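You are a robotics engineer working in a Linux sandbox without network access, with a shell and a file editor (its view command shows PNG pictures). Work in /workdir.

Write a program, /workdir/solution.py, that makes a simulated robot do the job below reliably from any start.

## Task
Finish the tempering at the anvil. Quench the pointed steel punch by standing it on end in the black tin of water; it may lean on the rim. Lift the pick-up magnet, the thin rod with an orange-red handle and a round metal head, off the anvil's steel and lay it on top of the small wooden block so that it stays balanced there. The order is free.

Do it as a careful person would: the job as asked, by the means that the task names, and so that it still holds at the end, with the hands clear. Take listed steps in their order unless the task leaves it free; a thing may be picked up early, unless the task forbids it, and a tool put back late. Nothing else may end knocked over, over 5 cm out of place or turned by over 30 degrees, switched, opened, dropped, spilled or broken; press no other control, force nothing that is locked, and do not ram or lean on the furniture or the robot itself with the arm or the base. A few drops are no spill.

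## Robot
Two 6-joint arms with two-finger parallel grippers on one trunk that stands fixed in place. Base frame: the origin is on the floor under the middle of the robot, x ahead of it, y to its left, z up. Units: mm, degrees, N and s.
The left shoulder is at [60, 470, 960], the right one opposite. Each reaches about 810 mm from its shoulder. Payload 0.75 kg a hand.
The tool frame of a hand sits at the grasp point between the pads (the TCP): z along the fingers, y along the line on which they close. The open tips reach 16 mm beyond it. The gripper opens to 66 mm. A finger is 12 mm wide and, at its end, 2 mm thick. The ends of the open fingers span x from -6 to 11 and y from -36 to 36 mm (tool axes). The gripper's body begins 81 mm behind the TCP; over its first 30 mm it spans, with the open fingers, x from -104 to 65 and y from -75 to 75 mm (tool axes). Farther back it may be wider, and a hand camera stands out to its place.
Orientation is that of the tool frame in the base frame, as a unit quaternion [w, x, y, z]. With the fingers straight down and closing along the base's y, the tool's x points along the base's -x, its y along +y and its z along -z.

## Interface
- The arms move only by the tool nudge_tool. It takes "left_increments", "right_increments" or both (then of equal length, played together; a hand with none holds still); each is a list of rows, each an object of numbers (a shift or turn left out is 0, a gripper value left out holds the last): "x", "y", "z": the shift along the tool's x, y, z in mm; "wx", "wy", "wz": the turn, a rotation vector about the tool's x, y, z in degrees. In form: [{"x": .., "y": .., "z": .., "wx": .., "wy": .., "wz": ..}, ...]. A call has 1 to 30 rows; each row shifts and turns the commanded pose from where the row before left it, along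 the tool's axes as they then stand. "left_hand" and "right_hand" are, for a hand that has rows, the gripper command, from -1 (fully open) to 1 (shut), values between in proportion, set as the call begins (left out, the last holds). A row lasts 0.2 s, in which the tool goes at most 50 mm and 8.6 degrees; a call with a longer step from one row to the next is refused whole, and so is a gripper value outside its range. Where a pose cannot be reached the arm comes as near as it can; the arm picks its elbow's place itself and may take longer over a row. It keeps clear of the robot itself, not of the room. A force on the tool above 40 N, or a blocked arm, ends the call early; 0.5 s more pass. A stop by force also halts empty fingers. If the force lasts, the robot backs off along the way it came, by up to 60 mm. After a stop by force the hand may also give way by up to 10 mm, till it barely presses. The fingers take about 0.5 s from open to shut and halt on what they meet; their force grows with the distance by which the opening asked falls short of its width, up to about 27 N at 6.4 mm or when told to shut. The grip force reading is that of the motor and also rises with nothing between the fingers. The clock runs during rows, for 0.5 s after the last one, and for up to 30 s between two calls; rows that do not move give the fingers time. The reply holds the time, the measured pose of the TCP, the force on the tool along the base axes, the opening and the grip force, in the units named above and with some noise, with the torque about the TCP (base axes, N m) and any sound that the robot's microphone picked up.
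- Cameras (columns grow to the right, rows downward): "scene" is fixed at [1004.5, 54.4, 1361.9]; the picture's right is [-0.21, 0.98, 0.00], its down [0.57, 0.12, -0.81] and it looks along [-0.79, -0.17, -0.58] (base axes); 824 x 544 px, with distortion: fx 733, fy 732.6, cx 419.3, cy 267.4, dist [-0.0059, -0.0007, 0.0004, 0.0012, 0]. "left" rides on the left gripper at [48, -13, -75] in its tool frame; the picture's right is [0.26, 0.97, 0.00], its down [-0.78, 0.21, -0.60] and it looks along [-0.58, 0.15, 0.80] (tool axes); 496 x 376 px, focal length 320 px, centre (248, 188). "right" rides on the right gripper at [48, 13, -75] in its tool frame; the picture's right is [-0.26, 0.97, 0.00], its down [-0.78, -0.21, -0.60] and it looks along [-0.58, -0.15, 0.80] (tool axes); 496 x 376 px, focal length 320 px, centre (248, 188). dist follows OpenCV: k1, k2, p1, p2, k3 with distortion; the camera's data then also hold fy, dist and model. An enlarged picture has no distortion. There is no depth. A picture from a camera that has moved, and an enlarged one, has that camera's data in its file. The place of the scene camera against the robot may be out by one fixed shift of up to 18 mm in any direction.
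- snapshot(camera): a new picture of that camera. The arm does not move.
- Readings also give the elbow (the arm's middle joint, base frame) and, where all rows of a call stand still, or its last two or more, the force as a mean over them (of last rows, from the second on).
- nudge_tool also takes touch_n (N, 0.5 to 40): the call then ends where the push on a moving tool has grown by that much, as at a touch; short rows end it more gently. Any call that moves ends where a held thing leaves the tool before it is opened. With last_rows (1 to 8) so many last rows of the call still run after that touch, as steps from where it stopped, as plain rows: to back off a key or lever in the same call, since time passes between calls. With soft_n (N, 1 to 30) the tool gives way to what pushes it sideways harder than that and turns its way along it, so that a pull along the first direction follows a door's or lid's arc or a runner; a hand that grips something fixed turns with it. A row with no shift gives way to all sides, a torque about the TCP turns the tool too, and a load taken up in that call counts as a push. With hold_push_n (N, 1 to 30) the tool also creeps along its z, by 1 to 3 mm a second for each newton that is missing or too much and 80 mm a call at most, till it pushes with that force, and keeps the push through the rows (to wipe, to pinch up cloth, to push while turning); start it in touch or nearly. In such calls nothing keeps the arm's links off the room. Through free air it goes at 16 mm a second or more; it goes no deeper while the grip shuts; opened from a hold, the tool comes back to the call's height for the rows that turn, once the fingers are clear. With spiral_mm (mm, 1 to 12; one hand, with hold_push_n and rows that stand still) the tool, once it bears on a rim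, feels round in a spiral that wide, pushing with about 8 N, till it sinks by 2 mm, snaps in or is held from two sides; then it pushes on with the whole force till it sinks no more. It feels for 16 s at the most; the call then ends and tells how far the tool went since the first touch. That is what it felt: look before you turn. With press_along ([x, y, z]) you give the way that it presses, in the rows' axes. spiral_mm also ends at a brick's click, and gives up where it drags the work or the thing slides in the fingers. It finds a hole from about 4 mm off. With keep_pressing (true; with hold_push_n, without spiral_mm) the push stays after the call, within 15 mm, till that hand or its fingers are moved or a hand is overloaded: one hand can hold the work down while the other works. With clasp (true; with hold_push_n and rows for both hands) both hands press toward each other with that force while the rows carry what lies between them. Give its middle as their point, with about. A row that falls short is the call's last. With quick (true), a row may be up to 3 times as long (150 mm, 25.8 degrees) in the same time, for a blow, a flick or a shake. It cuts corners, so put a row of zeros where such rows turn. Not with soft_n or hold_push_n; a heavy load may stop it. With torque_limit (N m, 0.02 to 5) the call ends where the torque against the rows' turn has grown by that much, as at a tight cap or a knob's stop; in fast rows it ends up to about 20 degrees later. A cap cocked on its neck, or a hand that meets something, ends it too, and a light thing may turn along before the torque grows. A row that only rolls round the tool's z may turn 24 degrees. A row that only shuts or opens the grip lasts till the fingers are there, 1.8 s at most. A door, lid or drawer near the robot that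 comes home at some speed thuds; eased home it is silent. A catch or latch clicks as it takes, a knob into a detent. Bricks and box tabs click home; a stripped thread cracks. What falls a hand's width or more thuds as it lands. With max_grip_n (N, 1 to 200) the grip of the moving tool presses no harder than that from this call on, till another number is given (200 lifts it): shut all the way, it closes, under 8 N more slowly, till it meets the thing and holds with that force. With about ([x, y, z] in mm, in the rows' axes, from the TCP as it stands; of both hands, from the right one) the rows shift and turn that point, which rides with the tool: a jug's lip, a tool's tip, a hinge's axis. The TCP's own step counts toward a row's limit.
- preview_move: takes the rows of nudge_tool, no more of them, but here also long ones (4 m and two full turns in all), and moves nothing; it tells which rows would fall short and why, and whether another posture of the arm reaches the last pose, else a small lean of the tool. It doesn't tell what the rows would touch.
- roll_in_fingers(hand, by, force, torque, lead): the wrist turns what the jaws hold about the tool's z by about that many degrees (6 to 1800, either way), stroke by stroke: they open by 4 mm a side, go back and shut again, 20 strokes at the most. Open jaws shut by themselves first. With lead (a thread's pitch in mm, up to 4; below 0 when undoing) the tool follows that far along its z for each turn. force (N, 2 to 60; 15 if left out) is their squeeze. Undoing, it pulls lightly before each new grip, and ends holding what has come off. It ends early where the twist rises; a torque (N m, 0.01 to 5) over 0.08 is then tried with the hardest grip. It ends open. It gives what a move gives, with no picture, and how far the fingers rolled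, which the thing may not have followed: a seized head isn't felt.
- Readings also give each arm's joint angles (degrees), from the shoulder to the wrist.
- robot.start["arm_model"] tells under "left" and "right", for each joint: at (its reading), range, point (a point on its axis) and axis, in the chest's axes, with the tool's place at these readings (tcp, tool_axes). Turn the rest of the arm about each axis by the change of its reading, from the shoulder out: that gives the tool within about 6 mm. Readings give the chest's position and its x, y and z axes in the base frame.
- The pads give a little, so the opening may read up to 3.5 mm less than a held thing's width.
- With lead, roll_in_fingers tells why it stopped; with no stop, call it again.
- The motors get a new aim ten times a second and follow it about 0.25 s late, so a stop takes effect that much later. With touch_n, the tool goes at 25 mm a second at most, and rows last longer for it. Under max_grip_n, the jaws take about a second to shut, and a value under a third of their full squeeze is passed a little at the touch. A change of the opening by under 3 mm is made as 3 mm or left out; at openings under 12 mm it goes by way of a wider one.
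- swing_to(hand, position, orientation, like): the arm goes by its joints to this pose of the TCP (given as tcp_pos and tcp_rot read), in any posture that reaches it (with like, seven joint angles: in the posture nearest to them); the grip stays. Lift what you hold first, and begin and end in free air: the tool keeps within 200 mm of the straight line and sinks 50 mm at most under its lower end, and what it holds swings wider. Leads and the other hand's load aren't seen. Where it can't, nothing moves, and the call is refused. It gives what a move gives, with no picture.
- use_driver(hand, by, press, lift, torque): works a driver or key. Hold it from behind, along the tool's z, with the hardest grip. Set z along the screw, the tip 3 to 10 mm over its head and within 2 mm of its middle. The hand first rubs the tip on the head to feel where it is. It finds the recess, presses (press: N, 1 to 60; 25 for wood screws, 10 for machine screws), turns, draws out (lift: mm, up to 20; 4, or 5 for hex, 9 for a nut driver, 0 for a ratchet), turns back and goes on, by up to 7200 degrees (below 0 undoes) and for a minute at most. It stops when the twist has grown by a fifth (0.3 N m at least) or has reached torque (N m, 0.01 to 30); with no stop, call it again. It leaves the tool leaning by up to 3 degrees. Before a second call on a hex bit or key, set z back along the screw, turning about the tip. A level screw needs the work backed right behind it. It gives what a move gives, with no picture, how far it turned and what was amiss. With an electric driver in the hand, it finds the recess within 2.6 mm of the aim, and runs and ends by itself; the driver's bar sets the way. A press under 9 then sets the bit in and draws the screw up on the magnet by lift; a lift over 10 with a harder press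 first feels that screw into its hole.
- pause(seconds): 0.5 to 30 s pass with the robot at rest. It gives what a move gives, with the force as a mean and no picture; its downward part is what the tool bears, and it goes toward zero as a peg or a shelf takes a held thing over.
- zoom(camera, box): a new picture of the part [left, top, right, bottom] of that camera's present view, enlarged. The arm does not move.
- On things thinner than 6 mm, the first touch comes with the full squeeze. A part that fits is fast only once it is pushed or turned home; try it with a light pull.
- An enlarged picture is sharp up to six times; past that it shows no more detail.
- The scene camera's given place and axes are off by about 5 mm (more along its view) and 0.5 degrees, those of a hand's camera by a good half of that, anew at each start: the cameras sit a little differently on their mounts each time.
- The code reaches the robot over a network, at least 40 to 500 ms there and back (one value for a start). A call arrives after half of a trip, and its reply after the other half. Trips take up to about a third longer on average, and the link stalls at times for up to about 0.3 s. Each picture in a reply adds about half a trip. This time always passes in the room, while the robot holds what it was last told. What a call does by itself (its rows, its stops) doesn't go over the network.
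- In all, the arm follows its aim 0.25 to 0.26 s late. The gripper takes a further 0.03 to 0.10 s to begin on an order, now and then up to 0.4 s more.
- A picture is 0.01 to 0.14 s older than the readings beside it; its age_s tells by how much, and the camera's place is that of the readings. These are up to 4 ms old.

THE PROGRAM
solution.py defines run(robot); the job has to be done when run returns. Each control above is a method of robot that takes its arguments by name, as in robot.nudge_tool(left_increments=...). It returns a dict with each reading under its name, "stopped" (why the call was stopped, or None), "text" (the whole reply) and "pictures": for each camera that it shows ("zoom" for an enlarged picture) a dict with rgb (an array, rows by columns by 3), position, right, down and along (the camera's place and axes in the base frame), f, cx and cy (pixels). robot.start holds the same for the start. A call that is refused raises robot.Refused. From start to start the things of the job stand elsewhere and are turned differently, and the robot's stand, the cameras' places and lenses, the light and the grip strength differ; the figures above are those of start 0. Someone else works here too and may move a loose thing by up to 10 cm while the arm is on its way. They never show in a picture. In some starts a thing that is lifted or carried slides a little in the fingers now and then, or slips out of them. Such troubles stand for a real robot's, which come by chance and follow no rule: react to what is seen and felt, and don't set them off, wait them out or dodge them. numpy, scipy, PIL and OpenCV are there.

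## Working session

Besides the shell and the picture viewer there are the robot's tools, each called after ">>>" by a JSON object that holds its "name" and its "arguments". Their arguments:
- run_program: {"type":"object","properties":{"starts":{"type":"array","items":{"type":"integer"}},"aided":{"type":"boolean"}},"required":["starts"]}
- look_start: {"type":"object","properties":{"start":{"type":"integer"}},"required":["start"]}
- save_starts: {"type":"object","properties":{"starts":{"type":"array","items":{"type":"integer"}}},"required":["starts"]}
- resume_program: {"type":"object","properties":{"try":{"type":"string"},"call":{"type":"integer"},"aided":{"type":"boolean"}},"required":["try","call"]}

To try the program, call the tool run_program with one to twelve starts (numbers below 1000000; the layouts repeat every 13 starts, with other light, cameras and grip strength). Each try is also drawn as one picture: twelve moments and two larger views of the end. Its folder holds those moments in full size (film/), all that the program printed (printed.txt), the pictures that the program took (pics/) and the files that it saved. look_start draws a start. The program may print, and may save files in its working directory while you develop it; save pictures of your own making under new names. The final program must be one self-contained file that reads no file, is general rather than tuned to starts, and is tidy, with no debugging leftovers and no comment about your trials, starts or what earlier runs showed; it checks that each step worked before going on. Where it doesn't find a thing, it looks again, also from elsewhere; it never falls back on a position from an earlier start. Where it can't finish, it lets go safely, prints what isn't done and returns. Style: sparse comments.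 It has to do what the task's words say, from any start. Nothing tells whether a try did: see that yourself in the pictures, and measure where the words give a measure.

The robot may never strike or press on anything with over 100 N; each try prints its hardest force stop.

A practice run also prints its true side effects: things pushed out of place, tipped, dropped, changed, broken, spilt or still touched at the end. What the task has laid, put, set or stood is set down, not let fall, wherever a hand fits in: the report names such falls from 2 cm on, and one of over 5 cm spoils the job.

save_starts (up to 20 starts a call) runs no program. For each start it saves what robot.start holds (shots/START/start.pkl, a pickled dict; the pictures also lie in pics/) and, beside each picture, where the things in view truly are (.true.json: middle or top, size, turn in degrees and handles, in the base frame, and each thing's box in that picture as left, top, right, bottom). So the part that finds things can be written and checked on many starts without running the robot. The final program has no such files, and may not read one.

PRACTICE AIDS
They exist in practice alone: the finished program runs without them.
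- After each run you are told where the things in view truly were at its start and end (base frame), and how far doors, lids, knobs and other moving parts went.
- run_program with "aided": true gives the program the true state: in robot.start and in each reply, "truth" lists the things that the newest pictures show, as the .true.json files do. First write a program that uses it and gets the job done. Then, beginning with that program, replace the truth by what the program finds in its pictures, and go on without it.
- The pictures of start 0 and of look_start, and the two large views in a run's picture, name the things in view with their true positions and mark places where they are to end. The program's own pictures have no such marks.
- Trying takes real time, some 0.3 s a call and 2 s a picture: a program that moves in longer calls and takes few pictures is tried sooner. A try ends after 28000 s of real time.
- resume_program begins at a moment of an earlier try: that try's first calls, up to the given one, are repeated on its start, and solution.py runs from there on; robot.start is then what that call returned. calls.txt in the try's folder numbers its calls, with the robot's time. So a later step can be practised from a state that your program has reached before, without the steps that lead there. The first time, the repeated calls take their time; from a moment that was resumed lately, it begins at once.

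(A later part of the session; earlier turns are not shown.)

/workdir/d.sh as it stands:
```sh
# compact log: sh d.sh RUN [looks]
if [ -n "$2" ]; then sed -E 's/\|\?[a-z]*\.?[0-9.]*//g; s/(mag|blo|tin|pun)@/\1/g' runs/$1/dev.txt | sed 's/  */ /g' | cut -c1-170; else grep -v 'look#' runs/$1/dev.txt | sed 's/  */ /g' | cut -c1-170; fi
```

```bash
cd /workdir && cat src/f_job.py
```

```text
PARKED = np.array([(-10, -15, 100, 0, 90, 0), (-35, -15, 100, 0, 90, 0), (-35, -35, 125, 0, 85, 0),
                   (15, -35, 125, 0, 85, 0)], float)
WITHIN_REACH = (330, 700, -430, 350)
WIDTH = {"magnet": (9.0, 19.0), "punch": (14.0, 26.0)}
TIP_HEIGHT = {"magnet": -1.0, "punch": 2.5}
FITS = {"magnet": 0.42, "block": 0.45, "tin": 0.42, "punch": 0.45}
IN_TIN, IN_HAND = [2, 8, 8, 0, 6, 6], [3, 0.3, 1.5, 0, 2.5, 0.5]
ZOOM_SCALE = 2.0
TRIES = 14


def key_points(name, pose):
    if name in LENGTH:
        return carry(pose, grid(np.linspace(0, LENGTH[name], 6), (0,), (0,)))
    if name == "tin":
        return pose[1] + lathe([(0, 30), (TIN_HEIGHT, 30)], 4, 2)
    return carry(pose, grid((-27, 27), (-30, 30), (0, BLOCK[2])))


def inner_points(name, pose):
    return carry(pose, grid(np.linspace(8, LENGTH[name] - 8, 12), (0,), (0,)))


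def apart(name, a, b):
    """How far a thing's ends or corners go between two poses."""
    gaps = length(key_points(name, a)[:, None] - key_points(name, b))
    return (gaps.diagonal() if name in LENGTH else gaps.min(1)).max()


class Lookout:
    """Keeps the estimate up to date from pictures."""

    def __init__(self, robot):
        self.robot, self.belief = robot, Belief()
        self.arms = {side: Arm(self, side) for side in SHOULDER}
        self.first = {camera: View(camera, picture) for camera, picture in robot.start["pictures"].items()}
        self.mount = {side: chain(inverse(self.arms[side].tool), self.first[side].given) for side in SHOULDER}
        self.seen_by = {name: set() for name in SHAPES}
        self.taken, self.denied = {}, []
        self.footprints = collections.defaultdict(list)
        self.mishaps, self.lead = [], dict.fromkeys(LENGTH, 0.0)

    @property
    def planner(self):
        return Planner(self.belief, sum(self.footprints.values(), []), self.mishaps)

    def in_hand(self, name):
        return self.belief.where.get(name) in SHOULDER

    def picture(self, camera, points):
        """A new picture; the scene camera's is enlarged round these points."""
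        if camera == "scene":
            scene = self.first[camera]
            pixels, scale = scene.project(points, self.belief.camera(scene)), scene.scale(points).mean()
            share = max(scale / ZOOM_SCALE, *((np.ptp(pixels, axis=0) + 100 * scale) / scene.size))
            if share < 0.9:
                half = scene.size * share / 2
                centre = np.clip((pixels.min(0) + pixels.max(0)) / 2, half, scene.size - half)
                box = [int(v) for v in (*(centre - half), *(centre + half))]
                return View(camera, self.robot.zoom(camera=camera, box=box)["pictures"]["zoom"])
        return View(camera, self.robot.snapshot(camera=camera)["pictures"][camera])

    def area(self, name=None, reach=170):
        """Where a thing may be: on the narrow anvil that bears the block and the tin, not far from its last place."""
        areas = [WITHIN_REACH]
        if marks := [self.belief.pose(thing)[1] for thing in GOAL.values() if self.seen_by[thing]]:
            ends = sorted(mark[1] for mark in marks)
            beyond = 150 if name in LENGTH and len(marks) > 1 else np.inf
            areas.append(square(np.mean(marks, axis=0), 105)[:2] + (ends[0] - beyond, ends[-1] + beyond))
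        if name in self.belief.where:
            areas.append(square(middle_of(name, self.belief.pose(name)), reach))
        return np.where([True, False] * 2, np.max(areas, axis=0), np.min(areas, axis=0))

    def candidates(self, view, name, area):
        """The likeliest distinct poses of a thing in a picture, each with what bears it."""
        belief, others = self.belief, self.belief.poses(name)
        side = belief.where.get(name)
        if side in SHOULDER:
            # A hand's own camera looks along the rod, and can hardly tell how far it has slid.
            slide = 6 if view.camera == side else 40
            found = [(*hit, side) for hit in view.search_hand(name, belief.pose(name), belief.tool(side), slide)]
        else:
            solid = [thing for thing in GOAL.values() if name in LENGTH and self.seen_by[thing]]
            found = [(score, pose, "anvil") for score, pose in view.search(name, others, belief.level(), area)
                     if all(distance_to(thing, others[thing], inner_points(name, pose)).min() > -2 for thing in solid)]
            if name == "magnet" and name in self.taken and "block" in others:
                block = others.pop("block")[1]
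                found += [(*hit, "block") for hit in view.search(name, others, block[2] + BLOCK[2], square(block, 45))]
            if name == "punch" and name in self.taken and "tin" in others:
                found += [(*hit, "tin") for hit in view.search_tin(others["tin"])]
        if view.camera == "scene":
            found = [hit for hit in found if all(apart(name, hit[1], p) > 25 for n, p in self.denied if n == name)]
        chosen = []
        for score, pose, where in sorted(found, key=lambda hit: -hit[0]):
            if score < 0.3 or len(chosen) == 4:
                break
            if not any(w == where and apart(name, p, pose) < 30 for p, w in chosen):
                chosen.append((pose, where))
        return [(pose, where) for pose, where in chosen
                if where not in ("anvil", "block") or belief.share_shown(view, name, pose) > 0.55]

    def find(self, view, name, area, old_fit=None):
        """Search a picture for a thing, and adopt its new place if that is more convincing than the old one."""
        def weight(belief, fit):
            return fit if self.in_hand(name) else fit + 0.3 * belief.share_shown(view, name, belief.pose(name))

        self.belief.settle(view)
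        best, to_beat = None, weight(self.belief, old_fit) + 0.05 if old_fit else 0
        for pose, where in self.candidates(view, name, area):
            trial = copy.deepcopy(self.belief)
            spread = IN_HAND if where in SHOULDER else IN_TIN if where == "tin" else flat_spread(name, 50, 10)
            trial.put(name, pose, where, spread)
            trial, fit = trial.fitted(view, [name], align=where in SHOULDER)
            if fit.get(name, 0) > FITS[name] + 0.05 and weight(trial, fit[name]) > to_beat:
                best, to_beat = trial, weight(trial, fit[name])
        if not best:
            return False
        old, new = self.belief.poses().get(name), best.pose(name)
        stayed = bool(old) and apart(name, old, new) < 25
        if name in LENGTH and not stayed:
            turned = old and apart(name, reversed_rod(name, old), new) < 25
            self.lead[name] = -self.lead[name] if turned else 0.0
        self.seen_by[name] = {view.camera} | (self.seen_by[name] if stayed else set())
        self.belief = best
        return True

    def weigh_ends(self, view, name):
        """Add up, over the pictures, which way round a lying rod is, and turn it if the other way leads."""
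        evidence = []
        for pose in (self.belief.pose(name), reversed_rod(name, self.belief.pose(name))):
            trial = copy.deepcopy(self.belief)
            trial.put(name, pose, "anvil", flat_spread(name, 5, 3))
            trial = trial.fitted(view, [name], align=False)[0]
            evidence.append(trial.ends_shown(view, name))
        self.lead[name] += np.nan_to_num(evidence[0] - evidence[1])
        if self.lead[name] < 0:
            self.belief, self.lead[name] = trial, -self.lead[name]

    def take_in(self, view, *doubted):
        """Draw the estimate to a picture; gives the things that it bears out."""
        for name in self.belief.where:
            self.belief.loosen(name, IN_HAND if self.in_hand(name) else flat_spread(name, 0.7, 0.5))
        self.belief.settle(view)
        fits, good = {}, []
        for held in (False, True):
            before = self.belief
            self.belief, fit = before.fitted(view, [name for name in before.where if self.in_hand(name) == held])
            borne_out = [name for name in fit if fit[name] > FITS[name]]
            if len(borne_out) < len(fit):
                self.belief = before.fitted(view, borne_out)[0]
            fits, good = fits | fit, good + borne_out
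        for name in good:
            self.seen_by[name].add(view.camera)
        for name in SHAPES:
            if fits.get(name, 1) < 0.7 * FITS[name]:
                self.seen_by[name].clear()
            if not self.seen_by[name]:
                found = self.find(view, name, self.area(name))
            elif name in fits and (name in doubted or name not in good):
                lone = name in LENGTH and name in good and self.seen_by[name] == {"scene"}
                found = self.find(view, name, self.area(name, np.inf if lone else 70), fits[name])
            else:
                continue
            good += [name] * found
        for name in LENGTH:
            if name in good and self.belief.where[name] == "anvil":
                self.weigh_ends(view, name)
        return good

    def deny(self, name):
        """Drop a thing that has proved not to be where it seemed to; only a hand's camera may find it there again."""
        pose = self.belief.pose(name)
        self.denied += [(name, pose), (name, reversed_rod(name, pose))] if name in LENGTH else [(name, pose)]
        self.footprints[name].clear()
        self.lose(name)

    def lose(self, name):
        self.belief.forget(name)
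        self.seen_by[name].clear()

    def places_of(self, names):
        """Points at which to look for these things: their own, or else all over the anvil."""
        if all(name in self.belief.where for name in names):
            return np.vstack([key_points(name, self.belief.pose(name)) for name in names])
        area = self.area()
        return grid(np.linspace(*area[:2], 5)[1:-1], np.linspace(*area[2:], 9)[1:-1], (self.belief.level(),))

    def look(self, camera, *names):
        """One picture of these things from where that camera is."""
        return self.take_in(self.picture(camera, self.places_of(names)), *names)

    def travel(self, side, tool):
        """Take an empty hand to a tool pose; tells whether there was a free way."""
        try:
            path = self.planner.route(side, tool, 40)
        except Trouble:
            return False
        self.arms[side].follow(path, 35)
        return True

    def look_round(self, side, names, tried):
        """Take an empty hand to where it sees these things well, if there is such a place, and look."""
        tool = self.planner.vantage(side, self.places_of(names), self.mount[side], self.first[side], tried)
        tried += [tool] if tool else []
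        if not (tool and self.travel(side, tool)):
            return []
        if self.arms[side].opening < FULL_OPENING - 3:
            self.arms[side].jaws(FULL_OPENING)
        return self.look(side, *names)

    def park(self, side):
        """Take an empty hand out of the way, to where it hides least of the anvil from the scene camera."""
        scene = self.first["scene"]
        anvil = scene.index(scene.project(grid((450, 500, 550), range(-300, 220, 40), (ANVIL_HEIGHT,))))

        def hidden(joints):
            mask = 0 * scene.hidden
            for part in arm_parts(side, joints, FULL_OPENING):
                scene.cover(mask, part, 5)
            return mask[anvil].sum()

        parked = min(PARKED * [1 if side == "left" else -1, 1, 1, 1, 1, 1], key=hidden)
        if not self.belief.held_by(side) and np.abs(self.arms[side].joints - parked).max() > 12:
            self.travel(side, tool_at(side, parked))

    def sure_of(self, name):
        """A rod in its place needs two witnesses, and of one on the anvil the ends must be told apart."""
        witnesses, where = len(self.seen_by[name]), self.belief.where.get(name)
        if name in LENGTH and where == "anvil":
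            return witnesses > 0 and self.lead[name] > 0.15
        return witnesses > (name in GOAL and where == GOAL[name])

    def locate(self, *names):
        """Look, from ever new places, until there is no doubt about these things."""
        tried = []
        for count, camera in enumerate(("scene", "right", "left") * 2 + ("scene",)):
            missing = [name for name in names if not self.sure_of(name)]
            if not missing:
                return
            for side in SHOULDER:
                if side != camera:
                    self.park(side)
            if camera == "scene":
                for name in missing:
                    if count and name in self.belief.where and not self.seen_by[name]:
                        self.deny(name)
                self.look(camera, *missing)
            elif not self.belief.held_by(camera):
                self.look_round(camera, missing, tried)
        self.denied.clear()
        # The punch stands on either end; the magnet balances only the right way round.
        missing = [name for name in names if not (self.sure_of(name) or name == "punch" and len(self.seen_by[name]) > 1)]
        for name in missing:
            if not self.seen_by[name]:
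                self.lose(name)
        if missing:
            raise Trouble(f"the {' and the '.join(missing)} can't be made out")

    def check(self, side, name, planned):
        """Make sure that all is as it was planned on; gives which of this thing and a held one were seen."""
        held = self.belief.held_by(side)
        names = {name, held} - {None}
        good = self.look(side, *names)
        if not held and not self.seen_by[name]:
            self.deny(name)
            raise Trouble(f"the {name} isn't under the hand")
        good += self.look("scene", *names)
        if (held == name or self.seen_by[name]) and not all(thing in good and self.seen_by[thing] for thing in names):
            good += self.look_round(OTHER[side], names, [])
            self.park(OTHER[side])
        for thing, pose in planned.items():
            now = self.belief.pose(thing)
            if thing == held:
                now = chain(inverse(self.belief.tool(side)), now)
            if apart(thing, pose, now) > (12 if thing in names else 20):
                raise Trouble(f"the {thing} has moved")
        return {thing for thing in names if thing in good and self.seen_by[thing]}


class Job(Lookout):
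    def descend(self, arm, goal, height):
        """Come down to this height over a pose, through what should be free air."""
        if arm.sink(goal, height, 4):
            raise Trouble(f"the {arm.side} hand met something on its way down")

    def take(self, name):
        planned = self.belief.poses()
        for thing, pose in planned.items():
            if self.belief.where[thing] == "anvil":
                self.footprints[thing].append(key_points(thing, pose)[np.s_[1:-1] if thing in LENGTH else np.s_[:]])
        grip = self.planner.choose_grip(name)
        if not grip:
            self.deny(name)
            raise Trouble(f"no hand can take the {name} where it seems to lie")
        side, goal = grip
        arm, grasp = self.arms[side], chain(inverse(planned[name]), goal)
        self.park(OTHER[side])
        arm.follow(self.planner.route(side, shifted(goal, 85 * UP), 35), 30)
        arm.jaws(TAKING[name] + 12)
        seen = self.check(side, name, planned)
        self.descend(arm, chain(self.belief.pose(name), grasp), 32)
        if not (self.check(side, name, planned) or seen):
            self.seen_by[name].clear()
            raise Trouble(f"the {name} isn't under the hand")
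        arm.jaws(TAKING[name])
        pose = self.belief.pose(name)
        goal = chain(pose, grasp)
        tips = carry(goal, np.vstack(hand_parts(side, TAKING[name])[:2]))[:, 2].min()
        goal = shifted(goal, (pose[1][2] - RISE[name] + 1 - tips) * UP)
        self.descend(arm, goal, 20)
        if arm.sink(goal, TIP_HEIGHT[name]) and arm.tool[1][2] > goal[1][2] + 5:
            raise Trouble(f"the fingers met something above the {name}")
        arm.ease()
        arm.jaws(0)
        if arm.opening > WIDTH[name][1]:
            # A fingertip may be caught on an edge of what bears the rod.
            arm.jaws(TAKING[name])
            arm.rise(3.5, 5)
            arm.jaws(0)
        if not WIDTH[name][0] < arm.opening < WIDTH[name][1]:
            self.deny(name)
            arm.jaws(TAKING[name])
            raise Trouble(f"the fingers missed the {name}")
        self.belief.grip(name, side, IN_HAND)
        self.taken[name] = arm.tool, self.belief.pose(name)
        self.lift(name)

    def lift(self, name):
        """Raise a rod till it is clear; the heavy punch, held by one end, may swing down between the pads."""
        arm = self.arms[self.belief.where[name]]
        may_swing = name == "punch" and length(middle_of(name, self.belief.pose(name)) - arm.tool[1]) > 18
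        for count, height in enumerate((30, 25, 25, 20)):
            arm.rise(height, 6)
            self.still_held(name)
            self.look(arm.side, name)
            if count >= may_swing and key_points(name, self.belief.pose(name))[:, 2].min() > self.belief.level() + 16:
                break

    def still_held(self, name):
        if self.arms[self.belief.where[name]].opening < WIDTH[name][0]:
            raise Trouble(f"the {name} slipped out of the fingers")

    def leave(self, name):
        side = self.belief.where[name]
        arm, planned = self.arms[side], self.belief.poses()
        planned[name] = chain(inverse(arm.tool), planned[name])
        self.still_held(name)
        place = self.planner.choose_place(name)
        if not place:
            return self.put_back(name)
        where, pose = place

        def goal():
            shift = self.belief.pose(where)[1] - planned[where][1] if where in planned else 0
            return chain(shifted(pose, shift), chain(inverse(self.belief.pose(name)), arm.tool))

        def check(poses):
            self.still_held(name)
            seen = self.check(side, where if where in planned else name, poses)
            if where in planned and where not in seen:
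                self.seen_by[where].clear()
                raise Trouble(f"the {where} isn't under the {name}")
            if name not in seen and (poses or where == "block"):
                raise Trouble(f"the {name} can't be made out in the hand")

        arm.follow(self.planner.route(side, shifted(goal(), HOVER[where] * UP), 22), 15)
        check(planned)
        self.descend(arm, goal(), 18)
        self.still_held(name)
        touched = arm.sink(goal(), -8)
        arm.ease()
        check({})
        if not (touched and self.rests(name, where, pose)):
            raise Trouble(f"the {name} didn't come to rest on the {where}")
        self.release(name, where)

    def rests(self, name, where, planned):
        """Whether a held rod, as it now seems to be, may be let go."""
        pose = self.belief.pose(name)
        if where == "tin":
            point = key_points(name, pose)[-1] - self.belief.pose(where)[1]
            return length(point[:2]) < RIM_RADIUS + 4 and point[2] < TIN_FLOOR + 10
        if where == "block":
            miss = middle_of(name, pose) - self.belief.pose(where)[1] - UP * (BLOCK[2] + RISE[name])
            return length(miss[:2]) < 11 and miss[2] < 10
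        return length(middle_of(name, pose) - middle_of(name, planned)) < 15

    def put_back(self, name):
        """Lay a rod down where it was taken; if it has swung in the fingers, go round its low end."""
        side = self.belief.where[name]
        arm, (tool, pose) = self.arms[side], self.taken[name]
        if self.planner.clearance(key_points(name, pose), name) < RISE[name] - 3:
            raise Trouble(f"there is no room to put the {name} down")
        axis = tool[0] @ arm.tool[0].T @ self.belief.pose(name)[0][:, 0]
        end = key_points(name, pose)[-1 if axis[2] < 0 else 0]
        swing = unit(np.cross(pose[0][:, 0], axis)) * np.degrees(np.arccos(min(pose[0][:, 0] @ axis, 1)))
        arc = shifted(tool, spin(np.linspace(1, 0, 12)[:, None] * swing) @ (tool[1] - end) + end - tool[1] + 6 * UP)
        arm.follow(self.planner.route(side, shifted(part_of(arc, 0), 20 * UP), 16), 15)
        self.descend(arm, part_of(arc, 0), 4)
        arm.follow(joints_for(side, arc), 5)
        arm.sink(tool, -8)
        arm.ease()
        self.release(name, "anvil")

    def release(self, name, where):
        side, pose = self.belief.where[name], self.belief.pose(name)
        arm = self.arms[side]
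        arm.jaws(LEAVING[name], 6)
        if where == "tin":
            self.belief.put(name, pose, where, IN_TIN)
        else:
            level = self.belief.level() + BLOCK[2] * (where == "block")
            pose = resting(name, *middle_of(name, pose)[:2], bearing(pose[0][:, 0]), level)
            self.belief.put(name, pose, where, flat_spread(name, 3, 2))
        self.seen_by[name] = {"touch"}
        arm.rise(70, 7)
        self.look(side, name)
        self.look("scene", name)

    def recover(self):
        """Lift the hands clear, and doubt what one of them has lost."""
        for side, arm in self.arms.items():
            self.mishaps.append(arm.tool)
            name = self.belief.held_by(side)
            if name and arm.opening < WIDTH[name][0]:
                self.lose(name)
            if arm.tool[1][2] < self.belief.level() + 80:
                arm.rise(40, 8)

    def attempt(self, action, *arguments):
        try:
            action(*arguments)
        except (Trouble, self.robot.Refused) as trouble:
            print(trouble)
            if action != self.recover:
                self.attempt(self.recover)

    def done(self, name):
        return self.belief.where.get(name) == GOAL[name] and self.sure_of(name)

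    def step(self, name):
        """Bring a rod one move nearer to its place."""
        if not self.in_hand(name):
            self.locate(name, *GOAL.values())
            if self.done(name):
                return
            self.take(name)
        self.locate(GOAL[name])
        self.leave(name)

    def survey(self):
        for side in SHOULDER:
            self.park(side)
        self.look("scene", *SHAPES)
        for name in GOAL:
            self.look("scene", name)
        self.locate(*SHAPES)

    def work(self):
        for side in SHOULDER:
            self.belief = self.belief.fitted(self.first[side], [side])[0]
        self.take_in(self.first["scene"])
        self.attempt(self.survey)
        tries = collections.Counter()
        while todo := [name for name in GOAL if not self.done(name) and tries[name] < TRIES]:
            name = min(todo, key=lambda name: (not self.in_hand(name), tries[name] // 6))
            tries[name] += 1 if name in self.belief.where else 3
            self.attempt(self.step, name)
            for _ in range(3):
                if tries[name] >= TRIES and self.in_hand(name):
                    self.attempt(self.put_back, name)
            if all(map(self.done, GOAL)):
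                self.attempt(self.survey)
        for side in SHOULDER:
            self.attempt(self.park, side)
        for name in GOAL:
            print(f"The {name} is {'' if self.done(name) else 'NOT '}in its place.")


def run(robot):
    Job(robot).work()
```

```bash
cd /workdir && cat src/z_dev.py t_rel.py && python3 t_rel.py 020
```

```text
# ---- development wrapper ----
import pickle, time, traceback, sys
np.set_printoptions(precision=1, suppress=True, linewidth=200)
DEV = {'log': [], 'truth': {}, 'f': None, 't': 0}
def say(*a): print(f"{DEV['t']:5.0f}", *a, file=DEV['f'], flush=True)
class Spy:
    def __init__(s, robot): s.r = robot; s.start = robot.start; s.Refused = robot.Refused; s.note('start', {}, robot.start)
    def note(s, name, kw, r):
        DEV['log'].append((name, kw, r)); DEV['t'] = r.get('t', DEV['t'])
        for t in r.get('truth') or []: DEV['truth'][t['name']] = t
        if r.get('stopped'): say('STOPPED', r['stopped'].replace('(the readings are from after the stop); the commanded pose is now the measured one', ''), [joints_for(d, (Rotation.from_quat(np.roll(r[d + '_tcp_rot'], -1)).as_matrix(), np.array(r[d + '_tcp_pos'])))[1:3].round() for d in SHOULDER if d + '_increments' in kw])
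        if name == 'nudge_tool':
            extra = [l for l in r['text'].split('\n') if l.strip() and not l.startswith(('left_', 'right_', 'chest', 't:', 'left joints', 'right joints'))]
            extra = [l for l in extra if not l.startswith(('stops so far', 'stopped in'))]
            if extra: say('TEXT', extra)
            for side in SHOULDER:
                f = length(np.array(r[side + '_contact_force'], float))
                if side + '_increments' in kw: DEV['fmax'] = max(DEV.get('fmax', 0), f)
    def __getattr__(s, name):
        def call(**kw):
            r = getattr(s.r, name)(**kw); s.note(name, kw, r); return r
        return call
def true_middle(name):
    T = DEV['truth']
    try:
        if name == 'magnet': return np.array(T['magnet handle']['centre']) + 37.5 * unit(np.array(T['magnet handle']['axis']))
        if name == 'punch': return np.array(T['stout centre punch']['centre'])
        return np.array(T[{'tin': 'old tin', 'block': 'timber block'}[name]]['centre']) - UP * {'tin': 44, 'block': 30}[name]
    except KeyError: return None
def wrap(cls, meth, after):
    old = getattr(cls, meth)
    def new(s, *a, **k):
        try: r = old(s, *a, **k)
        except Trouble as e:
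            if not getattr(e, 'told', 0): say('TROUBLE', e); e.told = 1
            raise
        after(s, r, *a, **k); return r
    setattr(cls, meth, new)
_fitted = Belief.fitted
def fitted(s, view, names, align=True):
    new, fits = _fitted(s, view, names, align)
    view.notes = getattr(view, 'notes', []) + [('' if align else '?' + new.where.get(names[0], '')[:1]) + ' '.join(f'{n[:3]}{v:.2f}'.replace('0.', '.') for n, v in fits.items())]
    return new, fits
Belief.fitted = fitted
def after_take_in(s, good, view, *doubted):
    errs = []
    for n, p in s.belief.poses().items():
        t = true_middle(n); m = p[1] + 58 * p[0][:, 0] if n == 'punch' else middle_of(n, p)
        errs.append(f"{n[:3]}@{s.belief.where[n][0]}" + ('' if t is None else str((m - t).round().astype(int).tolist()).replace(' ', '')))
    k = sum(len(r['pictures']) > 0 for _, _, r in DEV['log'])
    say(f'look#{k}', view.camera, '|'.join(view.notes), '=>', ' '.join(errs), 'lead %.2f %.2f' % tuple(s.lead.values()))
    DEV.setdefault('views', []).append((k, view.camera, view.pose, s.belief.poses(), copy.deepcopy(s.belief)))
wrap(Lookout, 'take_in', after_take_in)
def rel(pose, tool):
    g = chain(inverse(pose), tool); z = g[0][:, 2]
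    return f"s={g[1][0]:.0f} a={np.degrees(np.arcsin(z[0])):.0f} r={np.degrees(np.arctan2(z[1], -z[2])):.0f} flip={g[0][0, 0] > 0}"
wrap(Planner, 'choose_grip', lambda s, r, n: say('grip', n, *((r[0], rel(s.belief.pose(n), r[1]), 'lee %.0f' % leeway(joints_for(r[0], r[1]))) if r else 'NONE')))
wrap(Planner, 'choose_place', lambda s, r, n, *a: say('place', n, *((r[0], middle_of(n, r[1]).round(), 'h=%.0f' % bearing(r[1][0][:, 0]), 'lean %.0f' % np.degrees(np.arccos(-r[1][0][2, 0]))) if r else 'NONE')))
wrap(Arm, 'sink', lambda s, r, goal, until, *a: say('sink', until, r, 'at', s.tool[1] - goal[1], 'rot %.1f' % length(spin_of(goal[0] @ s.tool[0].T)), 'Fmax %.0f' % DEV.pop('fmax', 0)))
wrap(Arm, 'jaws', lambda s, r, o, *a: o == 0 and say('shut', s.opening))
for m in ('take', 'leave', 'step', 'recover', 'put_back'): wrap(Job, m, lambda *a, **k: None)
_run = run
def run(robot):
    DEV.update(log=[], truth={}, f=open('dev.txt', 'w'), t=0, views=[]); t = time.process_time()
    try: _run(Spy(robot))
    except Exception: say(traceback.format_exc()); print('CRASH', traceback.format_exc()[-300:])
    finally:
        say('calls', len(DEV['log']), 'cpu %.0f' % (time.process_time() - t)); DEV['f'].close()
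        pickle.dump(DEV['log'], open('log.pkl', 'wb'))
        pickle.dump([(k, c, p, P, dict(b.__dict__)) for k, c, p, P, b in DEV['views']], open('views.pkl', 'wb'))
import sys,pickle,glob
exec(open('clean.py').read())
np.set_printoptions(precision=0,suppress=True,linewidth=200)
def lean(t):
    h=t['foot_top_z'][1]-t['foot_top_z'][0]; a=np.arange(0,60.); return a[np.argmin(abs(116*np.cos(np.radians(a))+22*1.2*np.sin(np.radians(a))-h)+1e3*(a<12))]
for d in sorted(sum([glob.glob(f'runs/{p}*') for p in sys.argv[1:]],[])):
    log=pickle.load(open(d+'/log.pkl','rb')); views=pickle.load(open(d+'/views.pkl','rb'))
    kk=next((i for i,v in enumerate(views) if v[4]['where'].get('punch')=='tin'),None)
    if kk is None or 'punch' not in views[kk-1][3]: continue
    P=views[kk-1][3]; k=views[kk-1][0]; tip=carry(P['punch'],np.array([[116.,0,0]]))[0]-P['tin'][1]; ax=P['punch'][0][:,0]; h=unit(ax*[1,1,0])
    out=f"{d[5:]:13} lean {np.degrees(np.arccos(-ax[2])):.0f} tip along {tip@h:.0f} side {np.cross(h,tip)[2]:.0f} z {tip[2]:.0f} |"
    idx=[i for i,(_,_,r) in enumerate(log) if r['pictures']][k-1]
    for n,kw,r in log[idx-6:idx+5]:
        T={t['name']:t for t in r.get('truth') or []}
        if n=='nudge_tool' and 'stout centre punch' in T and 'old tin' in T:
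            c=np.array(T['stout centre punch']['centre'])-T['old tin']['centre']; out+=f" ({c@h:.0f},{np.cross(h,c)[2]:.0f},{c[2]+764:.0f})"+'o'*('left_hand' in kw or 'right_hand' in kw)
    print(out)
020_start151  lean 5 tip along -7 side -3 z 4 | (-11,-1,782) (-11,-1,782) (-12,-2,782) (-12,-2,782) (-11,-4,782) (-21,-4,780)o (-21,-4,780)
020_start152  lean 2 tip along -19 side -0 z 4 | (-19,1,784) (-19,1,782) (-18,0,782) (-18,0,782) (-18,0,783) (-22,-1,781)o (-22,-1,781)
020_start153  lean 6 tip along -3 side -8 z 5 | (-10,-8,782) (-10,-8,782) (-9,-8,783) (-9,-8,783)o (-9,-8,783) (0,-5,769)o (0,-5,769)
020_start154  lean 5 tip along -16 side 1 z 3 | (-18,-0,785) (-19,-1,782) (-19,-1,782) (-20,-0,782) (-21,0,782) (-24,1,781)o (-24,1,781)
020_start155  lean 6 tip along -8 side 3 z 4 | (-12,5,784) (-14,5,782) (-13,5,782) (-13,4,781) (-13,2,782) (-20,3,780)o (-20,3,780)
020_start156  lean 9 tip along -7 side -3 z 3 | (-12,-1,782) (-13,-2,782) (-15,-3,781) (-14,-3,781) (-13,-3,782) (-20,-3,780)o (-20,-3,780)
020_start157  lean 6 tip along -7 side -5 z 4 | (-13,-1,782) (-13,-1,782) (-13,-2,782) (-13,-3,782) (-13,-5,782) (-20,-2,780)o (-20,-2,780)
020_start158  lean 5 tip along -16 side -3 z 5 | (-21,2,782) (-22,1,782) (-22,-1,782) (-22,-2,782) (-21,-4,784) (-22,3,781)o (2,-5,770)
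020_start159  lean 4 tip along -10 side -1 z 3 | (-13,-0,784) (-13,-1,783) (-13,-0,782) (-14,-1,782) (-14,-2,782) (-23,1,781)o (-23,1,781)
020_start160  lean 10 tip along -6 side 1 z -2 | (-18,1,782) (-18,1,782) (-18,1,782) (-19,1,782) (-18,2,782) (-20,1,781)o (-20,1,781)
020_start161  lean 6 tip along -6 side -6 z 6 | (-13,-4,782) (-13,-4,782) (-12,-4,782) (-12,-6,782) (-12,-7,784) (-1,-3,769)o (-1,-3,769)
020_start163  lean 2 tip along -14 side 1 z 2 | (-10,2,783) (-10,2,782) (-10,2,782) (-12,0,782) (-14,1,781) (-20,1,780)o (-20,1,780)
```

```bash
cd /workdir && python3 t_rel.py 017 018 019; sh d.sh 020_start153 | tail -22; sh d.sh 020_start158 | tail -12; sh d.sh 020_start161 | tail -12; cat t_log.py
```

```text
017_start103  lean 11 tip along -1 side -0 z 4 | (-10,-1,784) (-11,-1,781) (-11,-1,781) (-12,-2,781) (-12,-2,781) (-18,-4,779)o (-18,-4,779)
017_start112  lean 5 tip along -9 side -5 z 1 | (-13,-5,783) (-13,-5,782) (-13,-5,782) (-14,-6,782) (-15,-6,782) (-20,-6,781)o (-20,-6,781)
017_start113  lean 18 tip along 16 side 3 z 4 | (-4,0,780) (-4,0,779) (-4,1,779) (-3,2,779) (-3,2,779) (2,-2,769)o (2,-2,769)
017_start125  lean 1 tip along 11 side 19 z 2 | (9,14,797) (9,14,781) (9,15,781) (8,16,780) (8,16,781) (1,-3,769) (1,-3,769) (1,-3,769)
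017_start126  lean 6 tip along -17 side 1 z 5 | (-20,1,784) (-21,-0,782) (-21,-0,782) (-22,-0,781) (-22,-0,782) (-23,0,781)o (-23,0,781)
017_start127  lean 12 tip along -6 side -5 z 4 | (-21,-3,781) (-21,-3,781) (-21,-4,781) (-21,-5,781) (-19,-6,781) (-21,-5,781)o (-21,-5,781)
017_start128  lean 11 tip along -2 side 1 z 4 | (-13,0,783) (-13,0,781) (-13,0,781) (-13,1,780) (-13,1,781) (-19,2,779)o (-19,2,779)
017_start129  lean 10 tip along 1 side -2 z 7 | (-12,3,781) (-12,2,781) (-11,1,781) (-11,1,781) (-10,-2,783) (1,1,769)o (1,1,769)
017_start130  lean 12 tip along -2 side 2 z 2 | (-9,1,781) (-11,1,780) (-12,1,780) (-13,2,780) (-13,2,780) (-17,1,778)o (-17,1,778)
017_start131  lean 12 tip along -5 side -1 z 4 | (-15,1,781) (-15,1,781) (-15,1,781) (-16,1,781) (-16,-1,781) (-21,-0,780)o (-21,-0,780)
018_start125  lean 11 tip along -4 side -3 z 4 | (-15,-3,783) (-16,-3,781) (-16,-3,781) (-16,-3,781) (-15,-4,781) (-19,-5,780)o (-19,-5,780)
018_start127  lean 12 tip along -4 side -3 z -1 | (-18,-5,781) (-18,-5,781) (-19,-6,781) (-18,-6,781) (-19,-6,781) (-21,-6,781)o (-21,-6,781)
018_start129  lean 5 tip along -16 side 2 z 3 | (-19,4,783) (-20,5,782) (-20,3,782) (-20,2,782) (-20,2,782) (-24,-0,781)o (-24,-0,781)
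018_start132  lean 5 tip along -12 side -0 z 2 | (-15,2,782) (-16,1,782) (-16,1,782) (-16,-0,782) (-16,-0,782) (-23,1,781)o (-23,1,781)
018_start133  lean 11 tip along -8 side -2 z 3 | (-18,-4,783) (-18,-3,781) (-18,-3,781) (-19,-2,781) (-20,-3,781) (-21,-3,780)o (-21,-1,780)
018_start134  lean 12 tip along -5 side -1 z 6 | (-14,1,781) (-15,0,781) (-14,-1,781) (-15,-1,781) (-15,-1,782) (-19,0,779)o (-19,0,779)
018_start135  lean 12 tip along -4 side -3 z 4 | (-15,-3,783) (-15,-4,781) (-15,-4,781) (-14,-4,781) (-14,-4,781) (-20,-2,780)o (-20,-2,779)
018_start136  lean 12 tip along 1 side -7 z 4 | (-11,-2,781) (-10,-6,781) (-10,-6,781) (-10,-7,781) (-11,-8,781) (-18,-7,779)o (-17,-7,779)
018_start137  lean 5 tip along -12 side -4 z 3 | (-18,-3,782) (-18,-3,782) (-18,-4,782) (-18,-5,782) (-18,-5,782) (-23,-5,781)o (-23,-5,781)
018_start138  lean 11 tip along 0 side -1 z 5 | (-11,-2,781) (-11,-2,781) (-11,-2,781) (-11,-2,781) (-11,-3,782) (-17,-1,779)o (-17,-1,779)
018_start139  lean 8 tip along -10 side 2 z 4 | (-15,-0,782) (-16,0,782) (-16,0,782) (-17,1,781) (-17,1,781) (-22,3,781)o (-22,3,781)
019_start128  lean 12 tip along -4 side -1 z 2 | (-16,2,781) (-16,2,781) (-17,2,781) (-18,1,781) (-16,-0,781) (-20,-1,780)o (-20,-1,780)
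019_start140  lean 12 tip along -5 side -1 z 5 | (-16,1,783) (-16,1,781) (-17,0,781) (-17,0,781) (-16,-0,782) (-20,-1,780)o (-20,-1,780)
019_start141  lean 7 tip along -8 side -1 z 2 | (-14,-2,783) (-14,-2,782) (-15,-2,782) (-17,-3,782) (-17,-3,782) (-23,-2,781)o (-23,-2,781)
019_start142  lean 11 tip along -7 side 1 z 4 | (-14,2,782) (-15,2,781) (-15,2,781) (-15,2,781) (-15,1,781) (-20,1,780)o (-20,1,780)
019_start143  lean 11 tip along -3 side 2 z 3 | (-9,2,795) (-11,2,781) (-11,2,781) (-12,2,781) (-12,2,781) (2,-1,769)o (2,-1,769)
019_start144  lean 11 tip along -5 side -5 z 0 | (-16,-4,781) (-16,-4,781) (-16,-5,781) (-16,-6,780) (-17,-7,781) (1,-5,769)o (2,-5,769)
019_start145  lean 11 tip along -6 side -0 z 4 | (-16,1,782) (-16,2,781) (-17,1,781) (-18,2,781) (-17,1,781) (-20,-0,780)o (-20,-0,780)
019_start146  lean 12 tip along -0 side -1 z 4 | (-11,0,782) (-11,0,781) (-12,-0,781) (-12,-0,780) (-12,-2,780) (1,-2,769)o (1,-2,769)
019_start147  lean 13 tip along -4 side -2 z 6 | (-14,-1,781) (-14,-3,781) (-14,-2,781) (-14,-2,781)o (-14,-2,781) (-19,-2,780)o (-19,-2,780)
019_start148  lean 11 tip along -2 side -1 z 4 | (-11,0,781) (-11,0,781) (-11,-1,781) (-11,-2,781) (-11,-2,781) (-17,-0,779)o (-17,-0,779)
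019_start149  lean 8 tip along -9 side 1 z 2 | (-14,-5,782) (-14,-5,782) (-14,-5,782) (-14,-5,782)o (-15,-6,783) (-22,-7,781)o (-22,-7,781)
019_start150  lean 11 tip along -3 side -2 z 1 | (-11,-2,781) (-11,-3,781) (-11,-3,781) (-12,-4,780) (-13,-4,781) (1,-2,769)o (1,-2,769)
 47 sink -1.0 True at [5. 1.7 1.1] rot 1.0 Fmax 28
 50 shut 13.7
 54 place magnet block [ 531. -178. 787.] h=80 lean 90
 68 sink 18 False at [-0.3 -0.7 14.6] rot 0.3 Fmax 20
 74 sink -8 True at [1.4 2.1 0.3] rot 0.5 Fmax 10
 84 grip punch right s=54 a=18 r=-5 flip=False lee 8
 107 sink 32 False at [ 1.6 3.1 35.7] rot 0.4 Fmax 26
 113 sink 20 False at [ 1.5 2.4 23. ] rot 0.4 Fmax 7
 116 sink 2.5 False at [0.8 0.8 2.4] rot 0.4 Fmax 11
 119 shut 21.8
 123 place punch anvil [501. -31. 731.] h=-15 lean 90
 139 sink 18 False at [-2.1 -1.8 12.6] rot 0.5 Fmax 32
 145 sink -8 True at [4.4 2.8 1.7] rot 1.0 Fmax 28
 156 grip punch left s=19 a=30 r=-0 flip=True lee 6
 193 sink 32 False at [ 1.1 3.1 30.5] rot 0.9 Fmax 25
 201 sink 20 False at [ 0.8 -0.6 21.8] rot 0.2 Fmax 26
 206 sink 2.5 False at [ 2.1 -2.4 1. ] rot 0.6 Fmax 26
 209 shut 21.4
 220 place punch tin [470. 172. 786.] h=40 lean 6
 242 sink 18 False at [-1.3 -0.2 19.7] rot 0.1 Fmax 25
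 249 sink -8 True at [ 2. -1.3 -2.6] rot 0.3 Fmax 26
 300 calls 127 cpu 85
 124 place punch anvil [ 475. -100. 731.] h=-45 lean 90
 136 sink 18 False at [-0.9 -1.1 15.7] rot 0.3 Fmax 19
 141 sink -8 True at [3.3 2. 1.1] rot 0.7 Fmax 24
 151 grip punch left s=25 a=42 r=-0 flip=True lee 7
 187 sink 32 False at [-1.6 -0.4 35. ] rot 0.0 Fmax 24
 195 sink 20 False at [-1. -0.2 19.8] rot 0.3 Fmax 22
 199 sink 2.5 False at [-0.6 -0.9 -0.3] rot 0.3 Fmax 25
 201 shut 21.6
 210 place punch tin [453. 113. 786.] h=50 lean 6
 232 sink 18 False at [-0.8 -0.9 18.6] rot 0.1 Fmax 18
 240 sink -8 True at [-0.1 -1.8 -3.8] rot 0.7 Fmax 27
 276 calls 129 cpu 84
 134 place punch anvil [485. 1. 731.] h=0 lean 90
 148 sink 18 False at [-1.7 -1.5 16.7] rot 0.9 Fmax 29
 154 sink -8 True at [1.4 2.7 1. ] rot 0.6 Fmax 29
 163 grip punch left s=19 a=30 r=-0 flip=True lee 9
 198 sink 32 False at [-1.8 0.4 30.9] rot 0.5 Fmax 23
 205 sink 20 False at [ 0.7 -0.4 22.5] rot 0.3 Fmax 17
 207 sink 2.5 False at [-0.6 0.2 0.9] rot 0.3 Fmax 22
 210 shut 20.9
 218 place punch tin [467. 171. 785.] h=40 lean 6
 233 sink 18 False at [-0. -0.5 18.4] rot 0.3 Fmax 15
 240 sink -8 True at [ 1.4 -1.2 -2.1] rot 0.3 Fmax 24
 258 calls 129 cpu 84
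import sys,pickle
exec(open('clean.py').read())
np.set_printoptions(precision=0,suppress=True,linewidth=200)
log=pickle.load(open(f'runs/{sys.argv[1]}/log.pkl','rb')); a,b=map(float,sys.argv[2:4])
for i,(n,kw,r) in enumerate(log):
    if a<=r.get('t',-1)<=b:
        s=next((d for d in SHOULDER if d+'_increments' in kw),None)
        T={t['name']:np.array(t['centre']) for t in r.get('truth') or []}
        print(i,'%.1f'%r['t'],n,(s,len(kw[s+'_increments']),np.array(r[s+'_tcp_pos']),np.array(r[s+'_contact_force']),r[s+'_opening']) if s else kw.get('camera'),{k[-5:]:v for k,v in T.items() if k in('old tin','stout centre punch','magnet handle')} or '', r.get('stopped') or '')
```

```bash
cd /workdir && python3 t_log.py 020_start153 240 275; echo; python3 t_log.py 020_start158 230 262; echo; python3 t_log.py 020_start161 232 256; echo;  python3 t_log.py 020_start155 200 280 | tail -30
```

```text
101 240.2 nudge_tool ('left', 4, array([479., 174., 865.]), array([ 5., -1.,  2.]), 21.4) {'punch': array([475., 173., 824.]), 'd tin': array([482., 184., 764.]), 'andle': array([ 532., -205.,  788.])} 
102 241.9 nudge_tool ('left', 4, array([478., 174., 845.]), array([ 4., -1.,  2.]), 21.4) {'punch': array([475., 173., 803.]), 'd tin': array([482., 184., 764.]), 'andle': array([ 532., -205.,  788.])} 
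103 243.5 nudge_tool ('left', 4, array([477., 175., 826.]), array([-23.,   8.,   4.]), 21.4) {'punch': array([473., 174., 785.]), 'd tin': array([482., 184., 764.]), 'andle': array([ 532., -205.,  788.])} 
104 245.0 nudge_tool ('left', 3, array([480., 174., 824.]), array([-24.,   8.,   3.]), 21.4) {'punch': array([476., 174., 784.]), 'd tin': array([482., 184., 764.]), 'andle': array([ 532., -205.,  788.])} 
105 246.3 nudge_tool ('left', 2, array([479., 174., 822.]), array([-22.,   8.,   3.]), 21.4) {'punch': array([475., 174., 782.]), 'd tin': array([482., 184., 764.]), 'andle': array([ 532., -205.,  788.])} 
106 247.6 nudge_tool ('left', 2, array([481., 174., 822.]), array([-24.,   8.,   7.]), 21.4) {'punch': array([477., 173., 782.]), 'd tin': array([482., 184., 764.]), 'andle': array([ 532., -205.,  788.])} 
107 248.9 nudge_tool ('left', 2, array([482., 173., 822.]), array([-13.,   5.,   8.]), 21.4) {'punch': array([478., 172., 782.]), 'd tin': array([482., 184., 764.]), 'andle': array([ 532., -205.,  788.])} 
108 250.3 nudge_tool ('left', 3, array([482., 173., 822.]), array([-10.,   4.,  -3.]), 21.4) {'punch': array([478., 172., 782.]), 'd tin': array([482., 184., 764.]), 'andle': array([ 532., -205.,  788.])} 
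111 257.7 nudge_tool ('right', 20, array([449.,  71., 988.]), array([-16., -18.,  -2.]), 32.5) {'punch': array([479., 172., 783.]), 'd tin': array([482., 184., 764.]), 'andle': array([ 532., -205.,  788.])} 
112 259.2 nudge_tool ('right', 2, array([450.,  72., 990.]), array([-10., -11.,   1.]), 65.5) {'punch': array([479., 172., 783.]), 'd tin': array([482., 184., 764.]), 'andle': array([ 532., -205.,  788.])} 
114 266.1 nudge_tool ('right', 26, array([ 352., -414., 1107.]), array([12.,  3.,  5.]), 65.5) {'punch': array([479., 172., 783.]), 'd tin': array([482., 184., 764.]), 'andle': array([ 532., -205.,  788.])} 
115 268.4 nudge_tool ('left', 6, array([483., 173., 825.]), array([-5.,  2., -2.]), 32.5) {'punch': array([484., 178., 769.]), 'd tin': array([481., 182., 764.]), 'andle': array([ 532., -205.,  788.])} 
116 273.0 nudge_tool ('left', 19, array([483., 173., 899.]), array([-2., -1., -8.]), 32.5) {'punch': array([484., 178., 769.]), 'd tin': array([481., 182., 764.]), 'andle': array([ 532., -205.,  788.])} 

105 230.9 nudge_tool ('left', 4, array([449., 112., 847.]), array([ 6., -2.,  3.]), 21.6) {'punch': array([452., 115., 827.]), 'd tin': array([461., 133., 764.]), 'andle': array([ 500., -295.,  788.])} 
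106 232.4 nudge_tool ('left', 4, array([447., 112., 823.]), array([ 3., -1.,  2.]), 21.6) {'punch': array([451., 115., 803.]), 'd tin': array([461., 133., 764.]), 'andle': array([ 500., -295.,  788.])} 
107 234.0 nudge_tool ('left', 4, array([446., 113., 806.]), array([ 4., -1.,  2.]), 21.6) {'punch': array([450., 115., 787.]), 'd tin': array([461., 133., 764.]), 'andle': array([ 500., -295.,  788.])} 
108 235.3 nudge_tool ('left', 3, array([444., 114., 800.]), array([-22.,  12.,   2.]), 21.6) {'punch': array([447., 116., 782.]), 'd tin': array([461., 133., 764.]), 'andle': array([ 500., -295.,  788.])} 
109 236.6 nudge_tool ('left', 3, array([444., 113., 800.]), array([-18.,  10.,   4.]), 21.6) {'punch': array([448., 116., 782.]), 'd tin': array([461., 133., 764.]), 'andle': array([ 500., -295.,  788.])} 
110 237.7 nudge_tool ('left', 2, array([446., 112., 800.]), array([-21.,  12.,   7.]), 21.6) {'punch': array([449., 115., 782.]), 'd tin': array([461., 133., 764.]), 'andle': array([ 500., -295.,  788.])} 
111 238.8 nudge_tool ('left', 2, array([446., 112., 800.]), array([-22.,  13.,   9.]), 21.6) {'punch': array([450., 114., 782.]), 'd tin': array([461., 133., 764.]), 'andle': array([ 500., -295.,  788.])} 
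112 240.1 nudge_tool ('left', 3, array([448., 111., 800.]), array([-19.,  12.,  13.]), 21.6) {'punch': array([451., 113., 782.]), 'd tin': array([461., 133., 764.]), 'andle': array([ 500., -295.,  788.])} 
113 241.6 nudge_tool ('left', 4, array([449., 111., 802.]), array([-12.,   5.,  -2.]), 21.6) {'punch': array([453., 113., 784.]), 'd tin': array([461., 133., 764.]), 'andle': array([ 500., -295.,  788.])} 
116 246.1 nudge_tool ('left', 6, array([450., 111., 804.]), array([-13.,   6.,  -2.]), 32.6) {'punch': array([448., 112., 781.]), 'd tin': array([462., 129., 764.]), 'andle': array([ 500., -295.,  788.])} 
117 249.6 nudge_tool ('left', 14, array([452., 110., 879.]), array([-1., -1., -8.]), 32.4) {'punch': array([467., 127., 770.]), 'd tin': array([462., 128., 764.]), 'andle': array([ 500., -295.,  788.])} 
120 258.9 nudge_tool ('left', 22, array([ 353.,  421., 1098.]), array([14., -3.,  6.]), 32.4) {'punch': array([467., 127., 770.]), 'd tin': array([462., 128., 764.]), 'andle': array([ 500., -295.,  788.])} 

112 233.2 nudge_tool ('left', 3, array([476., 164., 848.]), array([2., 0., 3.]), 20.9) {'punch': array([470., 166., 802.]), 'd tin': array([478., 177., 764.]), 'andle': array([ 466., -138.,  788.])} 
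113 234.6 nudge_tool ('left', 4, array([475., 164., 832.]), array([-7.,  3.,  3.]), 20.9) {'punch': array([469., 167., 786.]), 'd tin': array([478., 177., 764.]), 'andle': array([ 466., -138.,  788.])} 
114 235.8 nudge_tool ('left', 3, array([476., 164., 828.]), array([-22.,   8.,   3.]), 20.9) {'punch': array([470., 166., 782.]), 'd tin': array([478., 177., 764.]), 'andle': array([ 466., -138.,  788.])} 
115 237.1 nudge_tool ('left', 3, array([476., 164., 827.]), array([-21.,   8.,   5.]), 20.9) {'punch': array([470., 166., 782.]), 'd tin': array([478., 177., 764.]), 'andle': array([ 466., -138.,  788.])} 
116 238.3 nudge_tool ('left', 2, array([477., 164., 827.]), array([-14.,   6.,   7.]), 20.9) {'punch': array([471., 166., 782.]), 'd tin': array([478., 177., 764.]), 'andle': array([ 466., -138.,  788.])} 
117 239.6 nudge_tool ('left', 3, array([478., 163., 827.]), array([-13.,   6.,  10.]), 20.9) {'punch': array([472., 165., 782.]), 'd tin': array([478., 177., 764.]), 'andle': array([ 466., -138.,  788.])} 
118 240.8 nudge_tool ('left', 3, array([478., 163., 829.]), array([ 8., -2., -4.]), 20.9) {'punch': array([473., 164., 784.]), 'd tin': array([478., 177., 764.]), 'andle': array([ 466., -138.,  788.])} 
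121 245.0 nudge_tool ('left', 6, array([478., 162., 830.]), array([ 9., -3., -3.]), 32.8) {'punch': array([477., 167., 769.]), 'd tin': array([476., 170., 764.]), 'andle': array([ 466., -138.,  788.])} 
122 249.3 nudge_tool ('left', 18, array([478., 162., 903.]), array([ 7., -3., -7.]), 32.8) {'punch': array([477., 167., 769.]), 'd tin': array([476., 170., 764.]), 'andle': array([ 466., -138.,  788.])} 

86 206.0 nudge_tool ('left', 2, array([451.,  27., 765.]), array([-10.,  14.,   6.]), 40.2) {'punch': array([490.,  32., 731.]), 'd tin': array([450., 176., 764.]), 'andle': array([ 522., -154.,  788.])} 
87 207.6 nudge_tool ('left', 4, array([452.,  27., 754.]), array([-0., -1.,  5.]), 40.2) {'punch': array([490.,  32., 731.]), 'd tin': array([450., 176., 764.]), 'andle': array([ 522., -154.,  788.])} 
88 209.1 nudge_tool ('left', 4, array([452.,  28., 738.]), array([-15.,  20.,   7.]), 40.2) {'punch': array([490.,  32., 731.]), 'd tin': array([450., 176., 764.]), 'andle': array([ 522., -154.,  788.])} 
89 210.5 nudge_tool ('left', 3, array([452.,  27., 738.]), array([-3.,  4.,  5.]), 40.2) {'punch': array([490.,  32., 731.]), 'd tin': array([450., 176., 764.]), 'andle': array([ 522., -154.,  788.])} 
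90 211.7 nudge_tool ('left', 2, array([452.,  28., 734.]), array([-7., 11.,  6.]), 40.2) {'punch': array([490.,  32., 731.]), 'd tin': array([450., 176., 764.]), 'andle': array([ 522., -154.,  788.])} 
91 213.1 nudge_tool ('left', 3, array([451.,  27., 733.]), array([ 5., -7., -4.]), 40.2) {'punch': array([490.,  32., 731.]), 'd tin': array([450., 176., 764.]), 'andle': array([ 522., -154.,  788.])} 
92 214.4 nudge_tool ('left', 2, array([451.,  27., 733.]), array([ 2., -2., -1.]), 20.7) {'punch': array([490.,  31., 731.]), 'd tin': array([450., 176., 764.]), 'andle': array([ 522., -154.,  788.])} 
93 218.0 nudge_tool ('left', 14, array([446.,  31., 748.]), array([ 12., -19.,  -8.]), 20.7) {'punch': array([485.,  35., 745.]), 'd tin': array([450., 176., 764.]), 'andle': array([ 522., -154.,  788.])} 
94 219.2 nudge_tool ('left', 2, array([447.,  30., 752.]), array([-9., 14., -4.]), 20.7) {'punch': array([487.,  35., 749.]), 'd tin': array([450., 176., 764.]), 'andle': array([ 522., -154.,  788.])} 
96 223.3 nudge_tool ('left', 12, array([447.,  30., 774.]), array([  5., -10.,  -3.]), 20.7) {'punch': array([487.,  35., 771.]), 'd tin': array([450., 176., 764.]), 'andle': array([ 522., -154.,  788.])} 
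98 230.7 nudge_tool ('left', 28, array([442., 174., 936.]), array([ 2., -0.,  2.]), 20.7) {'punch': array([438., 173., 888.]), 'd tin': array([450., 176., 764.]), 'andle': array([ 522., -154.,  788.])} 
101 234.7 nudge_tool ('left', 5, array([442., 173., 912.]), array([ 6., -2.,  2.]), 20.7) {'punch': array([438., 171., 863.]), 'd tin': array([450., 176., 764.]), 'andle': array([ 522., -154.,  788.])} 
102 236.3 nudge_tool ('left', 4, array([443., 172., 889.]), array([ 6., -2.,  2.]), 20.7) {'punch': array([439., 171., 840.]), 'd tin': array([450., 176., 764.]), 'andle': array([ 522., -154.,  788.])} 
103 237.9 nudge_tool ('left', 4, array([442., 173., 865.]), array([ 6., -2.,  3.]), 20.7) {'punch': array([438., 171., 817.]), 'd tin': array([450., 176., 764.]), 'andle': array([ 522., -154.,  788.])} 
104 239.4 nudge_tool ('left', 4, array([442., 173., 848.]), array([ 7., -2.,  2.]), 20.7) {'punch': array([438., 172., 800.]), 'd tin': array([450., 176., 764.]), 'andle': array([ 522., -154.,  788.])} 
105 241.0 nudge_tool ('left', 4, array([442., 173., 832.]), array([-7.,  3.,  2.]), 20.7) {'punch': array([437., 173., 784.]), 'd tin': array([450., 176., 764.]), 'andle': array([ 522., -154.,  788.])} 
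106 242.4 nudge_tool ('left', 3, array([442., 173., 830.]), array([-23.,   9.,   6.]), 20.7) {'punch': array([436., 172., 782.]), 'd tin': array([450., 176., 764.]), 'andle': array([ 522., -154.,  788.])} 
107 243.8 nudge_tool ('left', 3, array([442., 172., 830.]), array([-24.,  10.,   9.]), 20.7) {'punch': array([437., 172., 782.]), 'd tin': array([450., 176., 764.]), 'andle': array([ 522., -154.,  788.])} 
108 244.9 nudge_tool ('left', 2, array([443., 172., 830.]), array([-18.,   9.,  11.]), 20.7) {'punch': array([437., 171., 781.]), 'd tin': array([450., 176., 764.]), 'andle': array([ 522., -154.,  788.])} 
109 246.3 nudge_tool ('left', 3, array([443., 172., 830.]), array([-13.,   6.,  -1.]), 20.7) {'punch': array([438., 170., 782.]), 'd tin': array([450., 176., 764.]), 'andle': array([ 522., -154.,  788.])} 
112 250.3 nudge_tool ('left', 6, array([443., 171., 831.]), array([ 4., -1., -3.]), 32.8) {'punch': array([426., 162., 780.]), 'd tin': array([444., 172., 764.]), 'andle': array([ 522., -154.,  788.])} 
113 254.6 nudge_tool ('left', 17, array([442., 170., 903.]), array([ 4., -2., -8.]), 32.8) {'punch': array([426., 162., 780.]), 'd tin': array([444., 172., 764.]), 'andle': array([ 522., -154.,  788.])} 
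116 261.8 nudge_tool ('left', 27, array([ 346.,  416., 1101.]), array([13., -3.,  9.]), 32.8) {'punch': array([426., 162., 780.]), 'd tin': array([444., 172., 764.]), 'andle': array([ 522., -154.,  788.])} 
```

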